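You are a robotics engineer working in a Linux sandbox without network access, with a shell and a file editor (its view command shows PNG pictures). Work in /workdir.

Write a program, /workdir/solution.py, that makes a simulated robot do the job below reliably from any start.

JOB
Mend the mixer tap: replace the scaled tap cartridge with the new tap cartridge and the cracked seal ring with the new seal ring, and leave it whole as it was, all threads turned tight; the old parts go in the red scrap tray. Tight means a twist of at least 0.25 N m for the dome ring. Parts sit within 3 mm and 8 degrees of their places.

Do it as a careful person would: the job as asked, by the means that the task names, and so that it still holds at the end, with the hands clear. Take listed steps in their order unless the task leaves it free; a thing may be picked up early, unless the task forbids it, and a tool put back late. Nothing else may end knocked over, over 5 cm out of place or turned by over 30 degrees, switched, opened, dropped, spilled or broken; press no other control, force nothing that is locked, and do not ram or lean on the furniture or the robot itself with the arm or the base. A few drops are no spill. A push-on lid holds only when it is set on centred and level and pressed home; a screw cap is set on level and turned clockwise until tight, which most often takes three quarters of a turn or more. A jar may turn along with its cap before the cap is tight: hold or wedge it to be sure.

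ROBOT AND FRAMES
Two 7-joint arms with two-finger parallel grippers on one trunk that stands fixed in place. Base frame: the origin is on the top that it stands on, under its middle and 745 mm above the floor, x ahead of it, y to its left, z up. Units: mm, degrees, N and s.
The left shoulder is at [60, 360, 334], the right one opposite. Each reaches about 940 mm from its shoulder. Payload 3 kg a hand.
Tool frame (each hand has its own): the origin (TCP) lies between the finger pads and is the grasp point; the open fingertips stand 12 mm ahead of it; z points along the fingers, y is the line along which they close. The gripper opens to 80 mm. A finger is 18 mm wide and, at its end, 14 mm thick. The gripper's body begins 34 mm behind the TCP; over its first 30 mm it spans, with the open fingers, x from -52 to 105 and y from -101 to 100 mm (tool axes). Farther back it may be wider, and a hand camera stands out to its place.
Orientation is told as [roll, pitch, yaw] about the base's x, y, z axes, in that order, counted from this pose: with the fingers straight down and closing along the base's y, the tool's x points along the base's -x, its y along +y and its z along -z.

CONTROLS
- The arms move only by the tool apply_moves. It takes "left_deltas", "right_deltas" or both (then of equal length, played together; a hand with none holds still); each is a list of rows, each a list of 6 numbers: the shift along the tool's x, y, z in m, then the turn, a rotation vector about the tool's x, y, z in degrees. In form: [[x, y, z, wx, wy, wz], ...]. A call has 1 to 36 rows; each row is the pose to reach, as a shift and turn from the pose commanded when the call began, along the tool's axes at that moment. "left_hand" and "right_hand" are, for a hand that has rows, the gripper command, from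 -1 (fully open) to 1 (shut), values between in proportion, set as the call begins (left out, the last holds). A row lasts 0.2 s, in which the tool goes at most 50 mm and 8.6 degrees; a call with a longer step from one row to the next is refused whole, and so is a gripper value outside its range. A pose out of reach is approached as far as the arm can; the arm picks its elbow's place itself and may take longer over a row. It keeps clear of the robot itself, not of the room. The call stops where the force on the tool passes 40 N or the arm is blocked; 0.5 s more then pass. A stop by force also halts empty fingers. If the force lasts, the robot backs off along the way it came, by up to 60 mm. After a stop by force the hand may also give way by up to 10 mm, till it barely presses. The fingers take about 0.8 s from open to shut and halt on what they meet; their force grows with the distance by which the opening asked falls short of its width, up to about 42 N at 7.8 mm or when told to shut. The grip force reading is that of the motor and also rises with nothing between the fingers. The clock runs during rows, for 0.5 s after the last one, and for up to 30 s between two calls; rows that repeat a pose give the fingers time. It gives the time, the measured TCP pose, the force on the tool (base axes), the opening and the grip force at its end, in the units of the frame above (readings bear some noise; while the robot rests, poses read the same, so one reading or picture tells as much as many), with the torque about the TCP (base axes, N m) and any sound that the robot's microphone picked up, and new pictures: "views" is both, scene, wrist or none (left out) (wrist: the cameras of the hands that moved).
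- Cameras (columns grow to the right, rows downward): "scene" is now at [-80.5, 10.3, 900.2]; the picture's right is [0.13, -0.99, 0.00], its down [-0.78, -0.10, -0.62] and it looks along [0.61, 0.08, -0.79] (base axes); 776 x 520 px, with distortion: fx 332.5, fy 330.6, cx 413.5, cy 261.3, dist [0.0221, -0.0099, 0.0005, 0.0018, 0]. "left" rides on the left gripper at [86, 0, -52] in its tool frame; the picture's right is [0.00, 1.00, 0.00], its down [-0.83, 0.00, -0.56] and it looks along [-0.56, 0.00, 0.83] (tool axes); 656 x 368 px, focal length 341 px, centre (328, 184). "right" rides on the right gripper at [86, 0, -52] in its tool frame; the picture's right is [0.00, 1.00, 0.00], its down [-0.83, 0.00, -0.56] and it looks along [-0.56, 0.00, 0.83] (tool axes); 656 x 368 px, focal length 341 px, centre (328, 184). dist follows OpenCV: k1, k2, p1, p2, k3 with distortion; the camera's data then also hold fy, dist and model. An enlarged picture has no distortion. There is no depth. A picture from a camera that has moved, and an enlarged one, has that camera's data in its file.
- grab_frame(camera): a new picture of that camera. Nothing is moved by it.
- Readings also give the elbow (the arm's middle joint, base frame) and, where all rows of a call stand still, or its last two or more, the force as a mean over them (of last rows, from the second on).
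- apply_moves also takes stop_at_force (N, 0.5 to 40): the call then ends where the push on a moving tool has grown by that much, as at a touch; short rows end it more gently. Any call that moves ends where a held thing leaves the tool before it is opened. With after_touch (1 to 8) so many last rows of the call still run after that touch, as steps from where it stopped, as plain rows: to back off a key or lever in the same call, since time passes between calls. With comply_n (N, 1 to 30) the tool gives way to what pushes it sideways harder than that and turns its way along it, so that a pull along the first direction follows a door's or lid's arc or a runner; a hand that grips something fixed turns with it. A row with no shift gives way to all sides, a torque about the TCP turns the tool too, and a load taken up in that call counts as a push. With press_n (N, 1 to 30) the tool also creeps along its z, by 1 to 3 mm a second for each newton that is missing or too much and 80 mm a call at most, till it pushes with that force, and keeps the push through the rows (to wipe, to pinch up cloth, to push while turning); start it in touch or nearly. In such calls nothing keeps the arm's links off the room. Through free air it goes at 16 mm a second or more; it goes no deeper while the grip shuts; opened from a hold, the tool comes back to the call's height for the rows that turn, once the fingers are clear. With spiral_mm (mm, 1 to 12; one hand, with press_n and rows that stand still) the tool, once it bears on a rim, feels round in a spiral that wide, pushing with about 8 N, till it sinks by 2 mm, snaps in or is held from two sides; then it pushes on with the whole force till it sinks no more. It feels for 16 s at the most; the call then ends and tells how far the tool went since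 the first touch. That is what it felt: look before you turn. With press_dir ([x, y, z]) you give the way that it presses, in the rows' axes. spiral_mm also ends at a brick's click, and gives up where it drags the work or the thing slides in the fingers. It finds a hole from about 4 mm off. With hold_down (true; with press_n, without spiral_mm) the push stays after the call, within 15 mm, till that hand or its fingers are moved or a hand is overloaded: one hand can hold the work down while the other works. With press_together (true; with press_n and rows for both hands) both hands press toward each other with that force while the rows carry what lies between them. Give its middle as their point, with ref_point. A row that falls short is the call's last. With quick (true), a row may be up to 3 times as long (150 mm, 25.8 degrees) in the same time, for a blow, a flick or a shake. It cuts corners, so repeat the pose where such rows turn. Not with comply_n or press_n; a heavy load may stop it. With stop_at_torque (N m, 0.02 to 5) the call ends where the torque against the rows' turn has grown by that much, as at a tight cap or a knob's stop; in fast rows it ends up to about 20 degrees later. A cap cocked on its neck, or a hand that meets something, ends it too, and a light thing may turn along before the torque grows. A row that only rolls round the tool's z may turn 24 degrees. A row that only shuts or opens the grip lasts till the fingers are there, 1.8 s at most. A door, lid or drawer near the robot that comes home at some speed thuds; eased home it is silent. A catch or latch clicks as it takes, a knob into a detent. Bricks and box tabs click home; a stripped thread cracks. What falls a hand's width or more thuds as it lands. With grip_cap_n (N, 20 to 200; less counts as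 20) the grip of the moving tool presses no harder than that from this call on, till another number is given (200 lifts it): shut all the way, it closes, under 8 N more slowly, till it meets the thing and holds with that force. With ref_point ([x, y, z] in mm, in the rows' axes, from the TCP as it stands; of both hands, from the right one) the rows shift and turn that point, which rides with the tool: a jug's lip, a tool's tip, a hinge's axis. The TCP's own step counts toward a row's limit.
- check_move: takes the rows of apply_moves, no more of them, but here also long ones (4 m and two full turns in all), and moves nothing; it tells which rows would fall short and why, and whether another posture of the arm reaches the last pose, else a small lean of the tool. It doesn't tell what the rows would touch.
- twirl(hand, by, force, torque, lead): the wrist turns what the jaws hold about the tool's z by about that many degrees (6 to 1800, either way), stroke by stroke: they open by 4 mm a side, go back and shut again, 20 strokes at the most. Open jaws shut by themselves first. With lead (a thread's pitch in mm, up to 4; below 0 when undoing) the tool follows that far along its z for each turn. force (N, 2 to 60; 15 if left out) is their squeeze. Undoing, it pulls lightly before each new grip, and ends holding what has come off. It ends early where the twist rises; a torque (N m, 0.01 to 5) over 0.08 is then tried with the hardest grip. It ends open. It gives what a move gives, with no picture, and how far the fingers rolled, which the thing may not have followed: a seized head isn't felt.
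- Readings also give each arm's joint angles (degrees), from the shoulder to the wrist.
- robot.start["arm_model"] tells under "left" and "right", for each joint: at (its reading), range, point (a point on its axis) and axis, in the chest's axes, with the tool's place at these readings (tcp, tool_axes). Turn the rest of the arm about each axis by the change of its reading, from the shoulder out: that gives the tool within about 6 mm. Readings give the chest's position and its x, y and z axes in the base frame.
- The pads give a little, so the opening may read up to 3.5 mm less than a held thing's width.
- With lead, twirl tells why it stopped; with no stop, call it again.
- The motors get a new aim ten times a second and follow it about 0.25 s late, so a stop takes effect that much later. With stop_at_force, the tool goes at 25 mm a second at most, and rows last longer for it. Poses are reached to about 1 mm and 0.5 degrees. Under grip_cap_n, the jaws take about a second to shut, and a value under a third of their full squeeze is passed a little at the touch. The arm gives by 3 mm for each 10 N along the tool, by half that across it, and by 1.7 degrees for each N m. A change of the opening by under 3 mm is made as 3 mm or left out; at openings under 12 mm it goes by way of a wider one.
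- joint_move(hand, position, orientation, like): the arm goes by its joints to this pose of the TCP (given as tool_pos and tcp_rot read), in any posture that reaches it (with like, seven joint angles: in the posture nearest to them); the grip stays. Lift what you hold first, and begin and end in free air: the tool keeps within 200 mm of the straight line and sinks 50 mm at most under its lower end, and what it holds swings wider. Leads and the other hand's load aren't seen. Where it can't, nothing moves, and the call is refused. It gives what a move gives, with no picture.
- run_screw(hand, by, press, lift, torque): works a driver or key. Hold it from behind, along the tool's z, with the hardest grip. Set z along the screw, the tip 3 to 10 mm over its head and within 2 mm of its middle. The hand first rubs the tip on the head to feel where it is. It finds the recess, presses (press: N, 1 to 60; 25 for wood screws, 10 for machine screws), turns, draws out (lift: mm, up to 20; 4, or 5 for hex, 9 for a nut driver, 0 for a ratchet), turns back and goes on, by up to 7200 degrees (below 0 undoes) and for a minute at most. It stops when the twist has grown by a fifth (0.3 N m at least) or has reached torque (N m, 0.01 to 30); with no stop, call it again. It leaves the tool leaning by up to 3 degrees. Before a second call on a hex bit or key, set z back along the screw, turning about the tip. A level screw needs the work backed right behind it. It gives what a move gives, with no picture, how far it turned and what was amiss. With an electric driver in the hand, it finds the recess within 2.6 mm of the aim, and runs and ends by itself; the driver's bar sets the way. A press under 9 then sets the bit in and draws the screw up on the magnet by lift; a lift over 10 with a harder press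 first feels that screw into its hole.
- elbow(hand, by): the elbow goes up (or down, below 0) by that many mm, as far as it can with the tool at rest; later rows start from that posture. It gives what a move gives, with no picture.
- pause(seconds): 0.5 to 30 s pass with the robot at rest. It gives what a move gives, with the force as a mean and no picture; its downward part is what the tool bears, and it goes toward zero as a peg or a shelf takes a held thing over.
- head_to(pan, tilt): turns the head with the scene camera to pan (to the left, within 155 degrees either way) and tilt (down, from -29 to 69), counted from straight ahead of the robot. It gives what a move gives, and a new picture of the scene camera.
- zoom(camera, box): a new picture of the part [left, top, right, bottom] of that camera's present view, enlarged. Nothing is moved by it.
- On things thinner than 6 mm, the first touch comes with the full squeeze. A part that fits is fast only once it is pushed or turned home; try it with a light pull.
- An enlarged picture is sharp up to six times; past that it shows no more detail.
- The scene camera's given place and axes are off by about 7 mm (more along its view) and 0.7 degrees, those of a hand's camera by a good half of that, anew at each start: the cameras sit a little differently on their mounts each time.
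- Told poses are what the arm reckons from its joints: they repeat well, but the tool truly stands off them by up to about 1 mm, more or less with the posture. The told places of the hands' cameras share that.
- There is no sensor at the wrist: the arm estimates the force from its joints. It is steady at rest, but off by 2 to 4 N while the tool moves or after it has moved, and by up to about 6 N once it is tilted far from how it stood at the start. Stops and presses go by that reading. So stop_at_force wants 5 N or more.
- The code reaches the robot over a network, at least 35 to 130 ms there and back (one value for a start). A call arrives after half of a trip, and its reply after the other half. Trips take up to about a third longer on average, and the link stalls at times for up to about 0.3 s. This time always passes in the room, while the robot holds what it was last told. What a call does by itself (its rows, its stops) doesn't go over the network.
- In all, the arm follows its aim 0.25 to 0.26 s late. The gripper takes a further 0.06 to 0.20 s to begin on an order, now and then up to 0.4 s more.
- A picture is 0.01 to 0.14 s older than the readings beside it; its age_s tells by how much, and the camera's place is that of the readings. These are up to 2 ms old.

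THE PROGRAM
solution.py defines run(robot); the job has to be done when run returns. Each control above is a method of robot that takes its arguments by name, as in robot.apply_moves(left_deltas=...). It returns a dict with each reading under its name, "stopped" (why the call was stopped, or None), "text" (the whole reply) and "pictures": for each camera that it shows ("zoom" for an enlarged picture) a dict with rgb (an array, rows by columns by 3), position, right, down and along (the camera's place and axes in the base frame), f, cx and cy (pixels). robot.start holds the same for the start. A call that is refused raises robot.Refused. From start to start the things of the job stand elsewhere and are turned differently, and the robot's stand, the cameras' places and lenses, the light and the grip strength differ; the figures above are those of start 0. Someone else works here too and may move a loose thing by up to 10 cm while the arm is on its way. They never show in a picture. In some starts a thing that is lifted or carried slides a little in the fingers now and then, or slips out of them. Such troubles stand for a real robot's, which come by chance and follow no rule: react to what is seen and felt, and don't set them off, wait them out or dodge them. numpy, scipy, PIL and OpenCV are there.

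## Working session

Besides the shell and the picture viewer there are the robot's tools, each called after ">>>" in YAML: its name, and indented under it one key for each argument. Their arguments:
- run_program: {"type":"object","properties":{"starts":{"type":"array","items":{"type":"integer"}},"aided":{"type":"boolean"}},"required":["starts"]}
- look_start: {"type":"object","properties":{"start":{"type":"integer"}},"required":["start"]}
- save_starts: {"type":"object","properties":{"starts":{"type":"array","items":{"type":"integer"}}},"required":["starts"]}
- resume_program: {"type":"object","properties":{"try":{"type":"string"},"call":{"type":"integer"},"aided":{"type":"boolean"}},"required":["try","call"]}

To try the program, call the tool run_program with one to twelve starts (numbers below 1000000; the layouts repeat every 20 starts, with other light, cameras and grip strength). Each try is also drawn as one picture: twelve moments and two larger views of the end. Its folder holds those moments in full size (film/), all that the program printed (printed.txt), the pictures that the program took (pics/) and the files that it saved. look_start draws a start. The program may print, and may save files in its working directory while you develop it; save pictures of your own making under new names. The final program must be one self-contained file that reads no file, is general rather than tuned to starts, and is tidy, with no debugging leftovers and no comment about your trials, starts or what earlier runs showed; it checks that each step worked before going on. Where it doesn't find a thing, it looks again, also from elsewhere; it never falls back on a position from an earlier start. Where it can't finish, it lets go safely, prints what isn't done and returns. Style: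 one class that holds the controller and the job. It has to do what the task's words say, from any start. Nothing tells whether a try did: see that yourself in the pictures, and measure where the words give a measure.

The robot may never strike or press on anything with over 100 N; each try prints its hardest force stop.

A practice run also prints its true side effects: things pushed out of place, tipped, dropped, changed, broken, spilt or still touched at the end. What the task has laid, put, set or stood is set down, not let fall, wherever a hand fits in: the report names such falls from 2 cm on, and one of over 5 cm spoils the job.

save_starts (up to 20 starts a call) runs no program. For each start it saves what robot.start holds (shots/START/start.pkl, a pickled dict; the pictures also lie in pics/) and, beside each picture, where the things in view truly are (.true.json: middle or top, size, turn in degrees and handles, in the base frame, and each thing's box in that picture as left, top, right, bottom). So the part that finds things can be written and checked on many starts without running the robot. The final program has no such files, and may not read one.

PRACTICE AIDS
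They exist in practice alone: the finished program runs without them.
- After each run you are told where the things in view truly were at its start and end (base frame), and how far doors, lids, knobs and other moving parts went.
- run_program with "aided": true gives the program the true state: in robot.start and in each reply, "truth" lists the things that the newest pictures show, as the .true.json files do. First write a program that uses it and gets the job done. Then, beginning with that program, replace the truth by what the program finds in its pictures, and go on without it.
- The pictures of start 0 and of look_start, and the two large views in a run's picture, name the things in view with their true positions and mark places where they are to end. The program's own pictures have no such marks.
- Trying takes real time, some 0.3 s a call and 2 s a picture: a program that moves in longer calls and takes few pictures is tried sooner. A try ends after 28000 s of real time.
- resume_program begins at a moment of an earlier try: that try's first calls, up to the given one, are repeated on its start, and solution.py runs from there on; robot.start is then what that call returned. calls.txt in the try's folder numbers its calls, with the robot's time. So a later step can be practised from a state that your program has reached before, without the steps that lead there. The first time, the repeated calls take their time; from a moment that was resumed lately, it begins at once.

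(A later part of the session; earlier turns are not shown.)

```bash
cd /workdir; sed -n '421,$p' src/d_job.py; cat dev/wrap.py
```

```text
        points = [moved(self.tap.pose, (x, y, BOARD_TOP)) for x in range(-220, 221, 20) for y in range(-95, 76, 20)]
        places = [(apart(point, here), point) for point in points if apart(point, SHOULDERS["right"]) < 760]
        self.put_down(places, 25)

    def fetch(self, thing):
        """Ends with the right hand holding the thing from its top."""
        for _ in range(4):
            self.locate(thing)
            self.pick_up(thing)
            if self.hand == "right" and self.in_hand[2, 2] < -0.9:
                return
            self.put_aside()
        raise RuntimeError(f"the {thing.name} won't stand upright")

    def lower(self, seat, entry, end=-2.0):
        """Leads the held part down to its seat, which it first meets entry above it; gives what it lacks."""
        thing = self.held
        self.travel(raised(seat @ np.linalg.inv(self.in_hand), 140 - seat[2, 3] - 25 * (thing is self.cartridge)))
        self.check_grip()
        tool = seat @ np.linalg.inv(self.in_hand)
        self.require(self.feel(raised(tool, entry + 4)) < 2.5, f"the {thing.name} met something over the tap")
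        self.settle(raised(tool, entry + 2))
        return self.feel(raised(tool, end), 2) + end

    def facing(self, point, heading):
        """The upright pose at a point that a held round part has when the tool is at this heading."""
        return frame(point, heading - posture(self.hand, np.linalg.inv(self.in_hand))[3])

    def regrip(self, heading):
        """Takes the dome ring anew, at the same height and this heading."""
        height = self.tool()[2, 3]
        self.let_go()
        self.roll(heading - self.heading_now())
        self.settle(tool_pose(*self.tap.pose[:2, 3], height, heading))
        self.grip(self.dome, 49.0)

    def unscrew(self):
        """Turns the dome ring until a light pull finds it free, and ends holding it."""
        first = middle_heading(self.hand, self.tap.pose[:3, 3]) - 120
        self.take(self.dome, first)
        for _ in range(10):
            self.require(not self.roll(240, 1.0), "the dome ring doesn't turn")
            start = self.tool()
            self.move([raised(start, 4)], 1.5)
            if self.tool()[2, 3] > start[2, 3] + 2.5 and self.read("wrist_force")[2] > -5:
                self.dome.pose = frame(self.tool()[:3, 3] - 14.5 * UP)
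                return
            self.roll(0.1, -4)
            self.regrip(first)
        raise RuntimeError("the dome ring doesn't come off its thread")

    def tighten(self):
        """Turns the dome ring down until it bears a twist well above what counts as tight."""
        first = middle_heading(self.hand, self.tap.pose[:3, 3]) + 120
        self.take(self.dome, first)
        for _ in range(10):
            slack = self.read("ft_torque")[2]
            if self.roll(-240, -1.2, 15, stop_at_torque=0.55):
                twists = []
                for _ in range(3):
                    self.roll(-3, step=1)
                    twists.append(self.read("ft_torque")[2])
                if min(max(twists), max(twists) - slack) > 0.45:
                    self.roll(1)
                    self.let_go()
                    return
            self.regrip(first)
        raise RuntimeError("the dome ring doesn't get tight")

    # ------------------------------------------------------------ the steps

    def survey(self):
        if self.hand == "left":
            self.park()
        self.hand = "right"
        scene = self.find_board()
        views = self.calibrate()
        for part in (self.lever, self.dome, self.old_cartridge, self.old_seal):
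            part.pose = self.seat(part)
        scene.fingers = []
        fit(self.board.looks, self.board.pose, [scene], np.zeros(6), (10, 6, 4, 3, 2), [4, 4, 6, 0.5, 0.5, 0.5])
        for thing in (self.leaflet, self.tray, self.cartridge, self.seal):
            thing.pose = self.spot(thing, [scene] + views[:4], self.tap.pose[:3, 3], 450)
        for thing in (self.tray, self.cartridge, self.seal):
            if thing.pose is None:
                self.locate(thing)

    def take_off(self, thing):
        """Takes the lever or the dome ring off the tap and sets it aside."""
        self.locate(thing)
        if self.on_tap(thing):
            self.pick_up(thing)
            self.put_aside()
            self.locate(thing)
        self.require(not self.on_tap(thing), f"the {thing.name} is still on the tap")

    def in_tray(self, thing):
        x, y, z = moved(np.linalg.inv(self.tray.pose) @ thing.pose, middle_of(thing.looks))
        return abs(x) < 58 and abs(y) < 38 and z < 30

    def scrap(self, thing):
        self.locate(self.tray)
        self.locate(thing)
        if not self.in_tray(thing):
            ring = self.old_seal
            riding = thing is self.old_cartridge and apart(ring.pose[:3, 3], thing.pose[:3, 3]) < 5
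            self.pick_up(thing)
            if riding:
                ring.pose = None
            ends = [moved(self.tray.pose, (x, 0, TRAY_FLOOR)) for x in (-33, 33, -26, 26)]
            self.put_down([(0.0, point) for point in ends], 15, bearing(self.tray.pose[:3, 0]) + np.arange(0, 360, 15))
            if riding:
                ring.pose = thing.pose @ frame(32.2 * UP)
            self.locate(thing)
        self.require(self.in_tray(thing), f"the {thing.name} isn't in the tray")

    def fit_cartridge(self):
        thing = self.cartridge
        self.locate(self.tap)
        self.fetch(thing)
        lack = self.lower(self.seat(thing), 32)
        self.require(lack < 2, "the new cartridge doesn't go in")
        self.let_go()
        self.locate(thing)
        self.require(self.is_seated(thing), "the new cartridge isn't seated")

    def fit_seal(self):
        thing, heading = self.seal, bearing(self.tap.pose[:3, 0]) + 90
        self.fetch(thing)
        neck = moved(self.cartridge.pose, 32.2 * UP)
        lack = self.lower(self.facing(neck, heading), 18, 3.5)
        self.require(lack < 16, "the new seal ring doesn't go on")
        self.let_go()
        self.move([tool_pose(*neck[:2], neck[2] + 36, heading)], 10)
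        self.set_opening(28)
        self.settle(tool_pose(*neck[:2], neck[2] + 34, heading))
        self.feel(tool_pose(*neck[:2], neck[2] + 16, heading), 2, 15)
        thing.pose = frame(neck)
        self.locate(thing)
        self.require(self.is_seated(thing), "the new seal ring isn't seated")

    def fit_dome(self):
        thing = self.dome
        self.fetch(thing)
        heading = middle_heading(self.hand, self.tap.pose[:3, 3]) + 120
        lack = self.lower(self.facing(self.seat(thing)[:3, 3], heading), 10, 0)
        self.require(lack < 6.5, "the dome ring doesn't go on")
        self.let_go()
        self.tighten()
        thing.pose = self.seat(thing)
        self.locate(thing)
        self.require(self.is_seated(thing), "the dome ring isn't seated")

    def fit_lever(self):
        thing = self.lever
        self.locate(self.cartridge)
        self.fetch(thing)
        seat = frame(at_height(moved(self.cartridge.pose, 60 * UP), thing.seat), bearing(self.cartridge.pose[:3, 0]))
        lack = self.lower(seat, 15)
        home = seat @ np.linalg.inv(self.in_hand)
        if lack > 4:
            lack = self.feel(raised(home, -6), 1, 25) - 6
        self.require(lack < 4, "the lever doesn't go on its stem")
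        self.feel(raised(self.tool(), -15), 0.7, 34)
        self.let_go()
        self.locate(thing)
        self.require(self.is_seated(thing, 1.0), "the lever isn't home")

    def recover(self):
        """Frees the hand after a trouble: what it holds is set aside, and it rises clear."""
        try:
            if self.held:
                self.put_aside()
        except (RuntimeError, self.robot.Refused) as trouble:
            print(f"Trouble: {trouble}")
        if not self.held:
            self.let_go()
            self.move([raised(self.tool(), max(0, 190 - self.tool()[2, 3]))], 10)

    def run(self):
        steps = [("finding the tap and the parts", self.survey),
                 ("taking the lever off", lambda: self.take_off(self.lever)),
                 ("unscrewing the dome ring", lambda: self.take_off(self.dome)),
                 ("putting the old cartridge in the tray", lambda: self.scrap(self.old_cartridge)),
                 ("putting the old seal ring in the tray", lambda: self.scrap(self.old_seal)),
                 ("fitting the new cartridge", self.fit_cartridge),
                 ("fitting the new seal ring", self.fit_seal),
                 ("screwing the dome ring tight", self.fit_dome),
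                 ("pressing the lever home", self.fit_lever)]
        tries = 0
        while steps and tries < 3:
            words, step = steps[0]
            try:
                step()
                steps, tries = steps[1:], 0
            except (RuntimeError, self.robot.Refused) as trouble:
                print(f"Trouble in {words}: {trouble}")
                tries += 1
                self.recover()
        self.park()
        print("Not done: " + "; ".join(words for words, _ in steps) if steps else "The tap is mended.")


def run(robot):
    TapMender(robot).run()


# ================================================================ DEV LOGGING (never part of the final program)
import pickle, time, traceback, sys
_LOG = open('dev.txt', 'w'); _EV = []; _T = {}; _PIC = [0]
_NAMES = {'lever': 'tap lever', 'dome ring': 'dome ring', 'old cartridge': 'scaled tap cartridge', 'new cartridge': 'tap cartridge',
          'old seal ring': 'cracked seal ring', 'new seal ring': 'seal ring', 'scrap tray': 'scrap tray', 'tap': 'tap body', 'leaflet': 'mixer tap leaflet', 'board': 'mixer tap board'}
_MID = {'lever': (0, -32.6, 16), 'dome ring': (0, 0, 12), 'old cartridge': (0, -1.5, 34), 'new cartridge': (0, -1.5, 34), 'old seal ring': (0, 0, 3), 'new seal ring': (0, 0, 3),
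        'scrap tray': (0, 0, 12.5), 'tap': (0, -26.7, 54), 'leaflet': (0, 0, 133), 'board': (0, -15, 11)}
def _log(*a): print(*a, file=_LOG, flush=True)
def _r(x, n=1): return np.round(np.asarray(x, float), n).tolist()
def _cmp(thing, pose):
    if pose is None: return 'None'
    t = _T.get(_NAMES.get(thing.name)); s = f"p {_r(pose[:3, 3])} yaw {bearing(pose[:3, 0]):.1f} tilt {tilt(pose):.1f}"
    if t and 'centre' in t: s += f" | err {_r(moved(pose, _MID[thing.name]) - t['centre'])} true yaw {t['yaw']} tilt {t['tilt']}"
    return s
class _Spy:
    def __init__(s, robot): s._r = robot; s.start = robot.start; s.Refused = robot.Refused; s.n = 0; s._note(robot.start)
    def _note(s, o):
        for t in o.get('truth') or []: _T[t['name']] = t
    def __getattr__(s, name):
        def f(**k):
            o = getattr(s._r, name)(**k); s.n += 1; s._note(o)
            if name == 'apply_moves':
                h = 'left' if 'left_deltas' in k else 'right'; rows = k[h + '_deltas']
                _log(f"    {s.n} t{o['clock']} {h[0]} n{len(rows)} d{_r(np.array(rows[-1]) * [1000, 1000, 1000, 1, 1, 1])}", {a: b for a, b in k.items() if 'deltas' not in a} or '',
                     '->', o[h + '_tool_pos'], o[h + '_tcp_rot'], 'F', o[h + '_wrist_force'], 'T', o[h + '_ft_torque'][2], 'w', o[h + '_grip_width'], 'g', o[h + '_grip_force'],
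                     'HEARD ' + str(o['heard']) if o.get('heard') else '', 'STOP ' + o['stopped'][:110] if o['stopped'] else '')
            elif name in ('grab_frame', 'zoom'): _PIC[0] = s.n; _log(f"    {s.n} picture")
            elif name == 'check_move': _log(f"    {s.n} check", o['text'][:100])
            return o
        return f
def _wrap(name, after=None):
    inner = getattr(TapMender, name)
    def f(self, *a, **k):
        t0 = time.process_time()
        if after is None: _log(f"# {name}", *[x.name for x in a if hasattr(x, 'name')])
        try: out = inner(self, *a, **k)
        except RuntimeError as e: _log(f"  !! {name}: {e}"); raise
        if after: _log(f"  {name} [{time.process_time() - t0:.1f}s]", after(self, out, *a))
        return out
    setattr(TapMender, name, f)
def _keep(self, kind, thing, views, pose):
    _EV.append(dict(kind=kind, name=thing.name, pose=pose, views=[dict(n=v.n, pose=v.pose.copy(), tool=v.tool, w=v.w) for v in views if hasattr(v, 'n')],
                    world={t.name: t.pose for t in self.things}, truth=dict(_T), hand=self.hand))
_look = TapMender.look
def _l(self):
    v = _look(self); v.n = _PIC[0]; v.tool = self.tool(); v.w = float(self.read('grip_width')); self._view = v; return v
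TapMender.look = _l
def _spot(self, pose, thing, views, *a):
    _keep(self, 'spot', thing, views, pose)
    return f"{thing.name}: {_cmp(thing, pose)} like {[round(likeness(thing.looks, pose, [v]), 2) for v in views] if pose is not None else ''}"
def _grip(self, *a):
    p, sc = self.grip_seen; _keep(self, 'grip', self.held, [self._view], self.in_hand)
    return f"{self.held.name}: in hand {_r(self.in_hand[:3, 3])} seen-diff {_r(p[:3, 3] - self.in_hand[:3, 3])} rot {_r(Rotation.from_matrix(p[:3, :3] @ self.in_hand[:3, :3].T).as_rotvec(degrees=True))} like {sc:.2f} {_cmp(self.held, self.tool() @ self.in_hand)}"
_wrap('spot', _spot); _wrap('check_grip', _grip)
_wrap('refit_tap', lambda s, o, v: f"{_cmp(s.tap, s.tap.pose)} like {likeness(TAP, s.tap.pose, v):.2f}")
_wrap('calibrate', lambda s, o: f"{_cmp(s.tap, s.tap.pose)} like {likeness(s.board.looks, s.tap.pose, o):.2f} mount {_r(s.mounts[s.hand][:3, 3])}")
_wrap('choose', lambda s, o, *a: _r(posture(s.hand, o[0])))
_wrap('lower', lambda s, o, *a: f"lack {o:.1f}")
_wrap('take', lambda s, o, t, *a: f"{t.name} {_cmp(t, t.pose)} like {likeness(t.looks, t.pose, [s._view]):.2f}")
for _n in ('survey', 'take_off', 'scrap', 'fit_cartridge', 'fit_seal', 'fit_dome', 'fit_lever', 'recover', 'put_down', 'pick_up', 'tighten'): _wrap(_n)
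def run(robot):
    try: TapMender(_Spy(robot)).run()
    except Exception: _log(traceback.format_exc()); print(traceback.format_exc()[-600:])
    pickle.dump(_EV, open('events.pkl', 'wb'))
```

```bash
cd /workdir; ls runs | tail -5; ls runs/026* | head; cat dev/data.py; cat dev/lib.py; ls shots | head -30; ls dev
```

```text
024_start7
024_start8
025_start7
026_start1
026_start7
runs/026_start1:
calls.txt
dev.txt
events.pkl
film
film.png
pics
printed.txt
solution.py

import pickle, cv2, numpy as np, glob
def load(run):
    L = pickle.load(open(f'/workdir/runs/{run}/log.pkl', 'rb'))
    for e in L: e['P']['rgb'] = cv2.imdecode(e['P']['rgb'], 1)
    return L
def mont(ims, cols, out='/workdir/v.png', scale=1.0):
    h = max(i.shape[0] for i in ims); w = max(i.shape[1] for i in ims)
    rows = (len(ims) + cols - 1)//cols
    M = np.zeros((rows*h, cols*w, 3), np.uint8)
    for k, i in enumerate(ims):
        if i.ndim == 2: i = np.dstack([i]*3)
        M[k//cols*h:k//cols*h+i.shape[0], k%cols*w:k%cols*w+i.shape[1]] = i
    if scale != 1: M = cv2.resize(M, None, fx=scale, fy=scale, interpolation=cv2.INTER_AREA if scale < 1 else cv2.INTER_CUBIC)
    cv2.imwrite(out, M[..., ::-1])
import json
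def pics(run):
    out = []
    for f in sorted(glob.glob(f'/workdir/runs/{run}/pics/*.png')):
        try: P = json.load(open(f[:-4] + '.json'))
        except FileNotFoundError: continue
        P = {k: np.array(v) if isinstance(v, list) else v for k, v in P.items()}; P['rgb'] = cv2.imread(f)[..., ::-1].copy(); P['name'] = f.split('/')[-1][:-4]; out.append(P)
    return out
def label(im, t):
    im = np.ascontiguousarray(im); cv2.putText(im, str(t), (4, 22), 0, .7, (255, 255, 0), 2); return im
import glob, sys
from data import *
def src(*names):
    return ''.join(open(f).read() for f in sorted(glob.glob('/workdir/src/*.py')) if f.split('/')[-1][0] in names[0])
def draw(view, things, rgb=None, k=2, crop=None):
    im = cv2.resize(np.clip(view.rgb*115, 0, 255).astype(np.uint8) if rgb is None else rgb, None, fx=k, fy=k, interpolation=cv2.INTER_CUBIC)
    allp = []
    for solids, pose in things:
        pts, n, t = outline(solids, pose, view)
        if not len(pts): continue
        px = project(view, moved(pose, pts)); off, cl = edge_offsets(view, px, n, t, 2); allp.append(px)
        for p, o, c in zip(px, off, cl):
            q = ((p + .5)*k - .5); cv2.circle(im, (int(q[0]*16), int(q[1]*16)), 14, (0, 255, 0) if abs(o) < 1 and c > .5 else (255, 0, 255), -1, cv2.LINE_AA, 4)
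    if crop and not allp: return im[:2*crop, :2*crop].copy()
    if crop and allp:
        c = (np.concatenate(allp).mean(0)*k).astype(int); im = cv2.copyMakeBorder(im, crop, crop, crop, crop, 0)[c[1]:c[1]+2*crop, c[0]:c[0]+2*crop]
    return np.ascontiguousarray(im)
def undist(P):
    P=dict(P); K=np.array([[P['f'],0,P['cx']-.5],[0,P['fy'],P['cy']-.5],[0,0,1]]); N=K.copy(); N[1,1]=P['f']
    P['rgb']=cv2.undistort(P['rgb'],K,np.array(P['dist'],float),None,N); return P
0
1
10
11
12
13
14
15
16
17
18
19
2
3
4
5
6
7
8
9
base.py
cal.pkl
data.py
e1.py
e10.py
e11.py
e2.py
e3.py
e4.py
e5.py
e6.py
e7.py
e8.py
e9.py
g1.py
g2.py
g3.py
g4.py
g5.py
g6.py
g7.py
geo.py
lay.py
lib.py
mont.py
t1.py
t2.py
v1.py
v2.py
v3.py
wrap.py
```

View /workdir/start0/pics/000_scene.png

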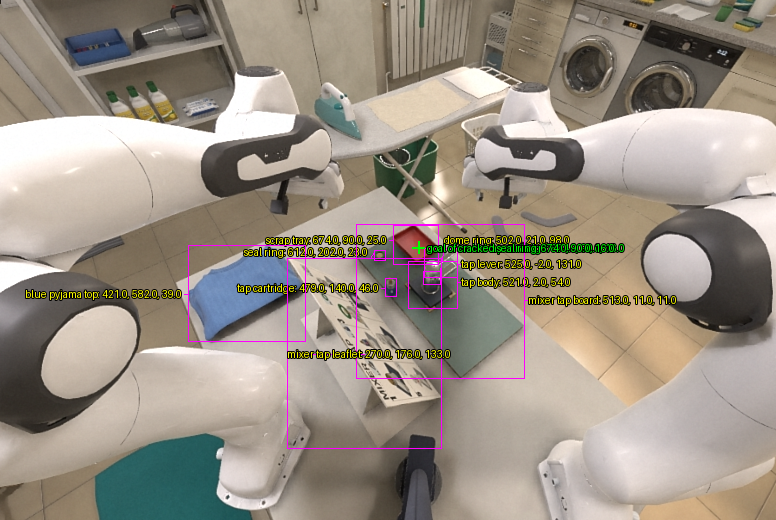

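```bash
cd /workdir; grep -v '^    ' runs/026_start7/dev.txt | sed 's/np.float64//g' | cut -c1-220; cat runs/026_start7/printed.txt | head -40; tail -2 runs/026_start7/calls.txt
```

```text
# survey
  calibrate [1.0s] p [431.1, 20.5, 0.0] yaw 45.2 tilt 0.0 | err [0.0, -0.3, -0.0] true yaw 45.0 tilt 0 like 0.63 mount [-4.3, -1.1, -2.7]
  spot [28.1s] leaflet: p [240.8, 214.6, 2.3] yaw 53.4 tilt 0.0 | err [0.8, -2.4, 2.3] true yaw 53.0 tilt 0 like [(0.63), (0.0), (0.82), (0.86), (0.78)]
  spot [7.8s] scrap tray: p [592.6, 68.8, 11.8] yaw 45.8 tilt 0.0 | err [-0.4, -0.2, -0.7] true yaw -134.0 tilt 0 like [(0.7), (0.74), (0.85), (0.78), (0.0)]
  spot [13.0s] new cartridge: p [566.0, 293.1, 16.4] yaw -42.9 tilt 90.6 | err [-0.5, -0.3, -0.7] true yaw -42.0 tilt 90 like [(0.65), (0.0), (0.65), (0.74), (0.0)]
  spot [2.6s] new seal ring: p [540.7, 201.4, 19.5] yaw 0.0 tilt 0.0 | err [-0.3, -0.6, -0.5] true yaw 45.0 tilt 0 like [(0.66), (0.56), (0.63), (0.62), (0.0)]
# take_off lever
  refit_tap [0.1s] p [431.5, 20.6, 0.0] yaw 45.3 tilt 0.0 | err [0.4, -0.2, -0.0] true yaw 45.0 tilt 0 like 0.55
  spot [0.1s] lever: p [431.4, 20.6, 114.9] yaw 45.1 tilt 0.0 | err [0.5, -0.4, -0.1] true yaw 45.0 tilt 0 like [(0.69), (0.69)]
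# pick_up lever
  choose [0.0s] [431.4, 20.6, 129.4, 135.1, 0.0, 0.0]
  take [0.1s] lever p [431.5, 20.7, 114.9] yaw 45.5 tilt 0.0 | err [0.7, -0.1, -0.1] true yaw 45.0 tilt 0 like 0.68
# put_down
  choose [17.0s] [343.7, -61.1, 26.4, 60.0, 0.5, -0.2]
  spot [0.1s] lever: p [343.7, -61.1, 11.9] yaw -30.2 tilt 0.0 | err [0.3, -0.3, -0.1] true yaw -30.0 tilt 0 like [(0.68), (0.69)]
# take_off dome ring
  refit_tap [0.1s] p [431.4, 20.4, 0.0] yaw 45.4 tilt 0.0 | err [0.4, -0.3, 0.0] true yaw 45.0 tilt 0 like 0.52
  spot [0.1s] dome ring: p [431.6, 20.3, 86.5] yaw 45.1 tilt 0.0 | err [0.6, -0.7, 0.5] true yaw 45.0 tilt 0 like [(0.47), (0.46)]
# pick_up dome ring
  choose [0.1s] [431.6, 20.3, 101.0, -29.9, 0.0, 0.0]
  take [0.2s] dome ring p [431.8, 20.1, 86.5] yaw 45.1 tilt 0.0 | err [0.8, -0.9, 0.5] true yaw 45.0 tilt 0 like 0.45
# put_down
  choose [14.4s] [469.3, 151.5, 26.5, 210.0, 0.1, -0.3]
  spot [1.4s] dome ring: p [469.9, 152.0, 12.0] yaw -0.0 tilt 0.0 | err [-0.1, -0.0, -0.0] true yaw 165.0 tilt 0 like [(0.45), (0.46)]
# scrap old cartridge
  spot [0.1s] scrap tray: p [592.6, 68.2, 12.0] yaw 45.9 tilt 0.0 | err [-0.4, -0.8, -0.5] true yaw -134.0 tilt 0 like [(0.85), (0.84)]
  refit_tap [0.1s] p [431.2, 20.1, 0.0] yaw 45.4 tilt 0.0 | err [0.3, -0.7, 0.0] true yaw 45.0 tilt 0 like 0.58
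  spot [0.1s] old cartridge: p [431.5, 20.3, 63.4] yaw 43.9 tilt 0.0 | err [0.5, -0.8, -0.6] true yaw 45.0 tilt 0 like [(0.58), (0.62)]
# pick_up old cartridge
  choose [0.0s] [431.5, 20.3, 126.9, 133.9, 0.0, 0.0]
  take [0.1s] old cartridge p [431.5, 20.4, 63.4] yaw 43.9 tilt 0.0 | err [0.6, -0.7, -0.6] true yaw 45.0 tilt 0 like 0.57
# put_down
  choose [0.0s] [574.4, 49.7, 80.0, 135.9, -0.0, -0.1]
  spot [0.1s] old cartridge: p [574.7, 49.8, 15.6] yaw 46.2 tilt 0.0 | err [-0.2, -0.3, -0.4] true yaw 46.0 tilt 0 like [(0.63), (0.6)]
# scrap old seal ring
  spot [0.1s] scrap tray: p [592.6, 68.3, 12.2] yaw 45.9 tilt 0.0 | err [-0.4, -0.7, -0.3] true yaw -134.0 tilt 0 like [(0.84), (0.84)]
  spot [0.1s] old seal ring: p [575.1, 49.5, 46.2] yaw 45.7 tilt 0.0 | err [0.1, -0.5, -1.8] true yaw 46.0 tilt 0 like [(0.55), (0.45)]
# pick_up old seal ring
  choose [0.1s] [575.1, 49.5, 52.7, 105.7, 0.0, 0.0]
  take [0.2s] old seal ring p [574.9, 49.6, 46.2] yaw 45.7 tilt 0.0 | err [-0.1, -1.4, -1.8] true yaw 46.0 tilt 0 like 0.50
# put_down
  !! choose: there is no room for the hand at the old seal ring
  !! put_down: there is no room for the hand at the old seal ring
  !! scrap: there is no room for the hand at the old seal ring
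# recover
# put_down
  !! choose: there is no room for the hand at the old seal ring
  !! put_down: there is no room for the hand at the old seal ring
# scrap old seal ring
  !! scrap: the old seal ring slipped out of the fingers
# recover
# scrap old seal ring
  spot [0.1s] scrap tray: p [592.6, 68.4, 12.0] yaw 45.9 tilt 0.0 | err [-0.4, -0.6, -0.5] true yaw -134.0 tilt 0 like [(0.81), (0.84)]
  spot [0.8s] old seal ring: p [540.7, 200.6, 19.1] yaw -0.1 tilt 0.0 | err [-36.3, 147.6, -40.9] true yaw 60.0 tilt 38 like [(0.55), (0.66)]
  spot [0.1s] old seal ring: p [541.0, 200.5, 20.3] yaw -0.1 tilt 0.0 | err [-36.0, 147.5, -39.7] true yaw 60.0 tilt 38 like [(0.59), (0.58)]
# pick_up old seal ring
  choose [0.1s] [541.0, 200.5, 26.8, 89.9, 0.0, 0.0]
  take [0.2s] old seal ring p [541.0, 200.3, 20.3] yaw -0.1 tilt 0.0 | err [-36.0, 147.3, -39.7] true yaw 60.0 tilt 38 like 0.48
# put_down
  !! choose: there is no room for the hand at the old seal ring
  !! put_down: there is no room for the hand at the old seal ring
  !! scrap: there is no room for the hand at the old seal ring
# recover
# put_down
  !! choose: there is no room for the hand at the old seal ring
  !! put_down: there is no room for the hand at the old seal ring
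Trouble in putting the old seal ring in the tray: there is no room for the hand at the old seal ring
Trouble: there is no room for the hand at the old seal ring
Trouble in putting the old seal ring in the tray: the old seal ring slipped out of the fingers
Trouble in putting the old seal ring in the tray: there is no room for the hand at the old seal ring
Trouble: there is no room for the hand at the old seal ring
Not done: putting the old seal ring in the tray; fitting the new cartridge; fitting the new seal ring; screwing the dome ring tight; pressing the lever home
178 355.2 s apply_moves
179 358.4 s apply_moves
```

View /workdir/runs/026_start7/film.png

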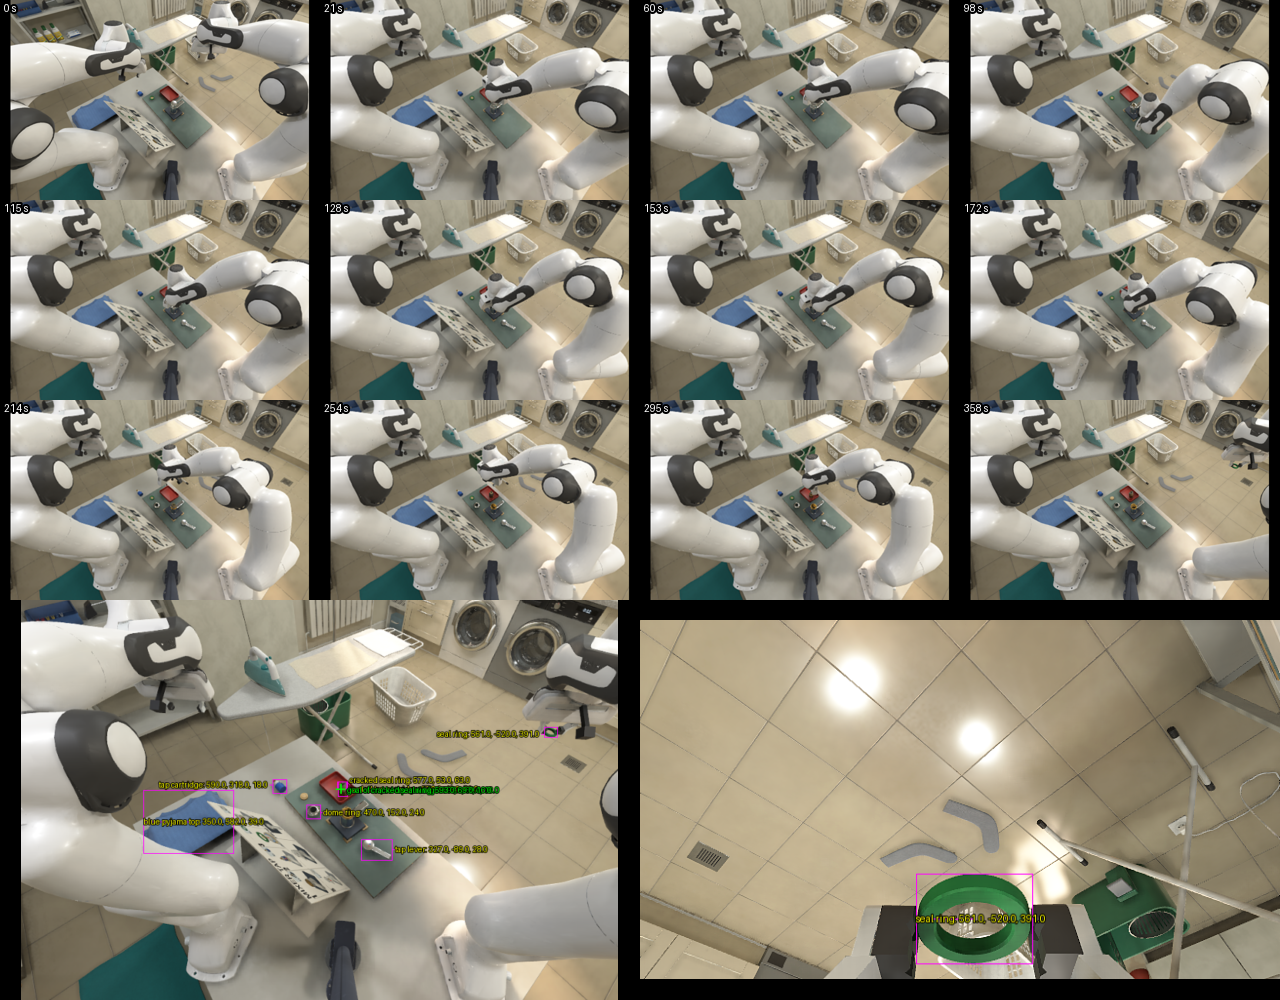

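```bash
cd /workdir; ls runs; for f in dev/e9.py dev/e10.py dev/e11.py; do echo "== $f"; cat $f | cut -c1-200 | head -70; done
```

```text
002_start0
003_start0
004_start0
005_start0
006_start0
007_start0
008_start0
009_start2
009_start4
010_start2
011_start2
012_start2
013_start2
014_start2
015_start2
016_start2
017_start2
018_start2
019_start2
020_start2
021_start2
022_start2
023_start2
024_start0
024_start1
024_start10
024_start11
024_start12
024_start13
024_start14
024_start19
024_start3
024_start5
024_start7
024_start8
025_start7
026_start1
026_start7
== dev/e9.py
def run(robot):
    b = B(robot); h = 'right'
    go = lambda *a, **k: b.go(h, *a, **k)
    def st(tag):
        o = b.last
        print(tag, o['clock'], 'p', o[h+'_tool_pos'], 'F', o[h+'_wrist_force'], 'w', o[h+'_grip_width'], o.get('heard') or '', b.T['tap lever']['centre'], b.T['tap lever']['yaw'], b.T['tap lever']['ti
    st('begin')
    n = 0
    for k in range(12):
        go(b.cmd[h][0] - 1.0*Z, step=1, hold=1, views='wrist'); st('push'); n += 1
        if b.last[h+'_wrist_force'][2] > 33: break
    go(b.cmd[h][0] + (n+3)*Z, step=2, hold=2, views='wrist'); st('relax')
    for k in range(3):
        go(b.cmd[h][0] + 1*Z, step=1, hold=2, views='wrist'); st('pull')
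    go(b.cmd[h][0] - 3*Z, step=1, hold=2, views='wrist'); st('back')
    go(grip=70); go(b.cmd[h][0] + 60*Z); b.pic(h, 'l5'); st('end')
== dev/e10.py
import pickle
def run(robot):
    b = B(robot); h = 'right'; log = []
    def snap(cam, tag):
        o = b.note(robot.grab_frame(camera=cam)); keep(o, cam, cam, tag)
    def keep(o, key, cam, tag):
        P = dict(o['pictures'][key]); P['rgb'] = cv2.imencode('.png', P['rgb'])[1]
        log.append(dict(tag=tag, cam=cam, P=P, truth=dict(b.T), pose=b.pose(cam) if cam != 'scene' else None, w=b.last.get(cam + '_grip_width')))
    T = b.T; A = np.array(T['mixer tap board']['centre']) * [1, 1, 0] + 15*BY
    keep(robot.start, 'scene', 'scene', 'start')
    b.go(h, A + 300*Z, tilted(45, 0), hold=1); snap(h, 'high45')
    b.go(h, A + 195*Z, tilted(-45, 0), hold=1); snap(h, 'tap-45')
    for y in (45, 135, 225):
        b.go(h, A + 195*Z, tilted(y, 0), hold=1); snap(h, f'tap{y}')
    keep(b.note(robot.zoom(camera=h, box=[164, 20, 492, 204])), 'zoom', h, 'zoom225')
    b.go(h, A + 300*Z, tilted(135, 0), hold=1); snap(h, 'high135')
    C = np.array(T['tap cartridge']['centre']) * [1, 1, 0]; S = np.array(T['seal ring']['centre']) * [1, 1, 0]; Y = np.array(T['scrap tray']['centre']) * [1, 1, 0]
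    b.go(h, Y + 190*Z, tilted(135, 0), hold=1); snap(h, 'tray')
    b.go(h, S + 130*Z, tilted(135, 0), hold=1); snap(h, 'seal')
    if T['tap cartridge']['tilt'] < 10:
        b.go(h, S + 200*Z); b.go(h, C + 190*Z, tilted(135, 0), hold=1); snap(h, 'cart135')
        b.go(h, C + 190*Z, tilted(225, 0), hold=1); snap(h, 'cart225')
    else:
        b.go(h, S + 250*Z); b.go(h, [560, -250, 330], tilted(90, 0)); h = 'left'
        b.go(h, C + 300*Z, tilted(-90, 0), hold=1)
        for y in (-135, -45):
            b.go(h, C + 130*Z, tilted(y, 0), hold=1); snap(h, f'lying{y}')
        b.go(h, C + 300*Z)
        for y in (-45, -135, -225):
            b.go(h, A + 215*Z, tilted(y, 0), hold=1); snap(h, f'tap{y}')
    pickle.dump(log, open('log.pkl', 'wb'))
== dev/e11.py
def run(robot):
    b = B(robot)
    def chk(h, p, R):
        p0, Ra = b.cmd[h]
        row = [float(v) for v in np.r_[Ra.T @ (np.array(p) - p0)/1000, Rot.from_matrix(Ra.T @ R).as_rotvec(degrees=True)]]
        return robot.check_move(**{h + '_deltas': [row]})
    print(chk('right', [500, 0, 200], tilted(45, 0)))
    print(chk('right', [900, 300, 30], tilted(45, 0)))
    for r in (780, 790, 800, 805, 810):
        print(r, chk('right', [60 + r*.7071, -360 + r*.7071, 30], tilted(90, 0))['text'][:150])
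    for yaw in range(-170, 180, 30):
        print(yaw, chk('left', [620, 290, 46], tilted(yaw, -60))['text'][:200])
    o = robot.zoom(camera='scene', box=[0, 0, 776, 520]); P = o['pictures']['zoom']; print({k: (v.shape if k == 'rgb' else v) for k, v in P.items()}, o.keys())
    o = robot.pause(seconds=0.5); print(o.keys(), repr(o['stopped']))
    print(robot.start['arm_model']['right'])
```

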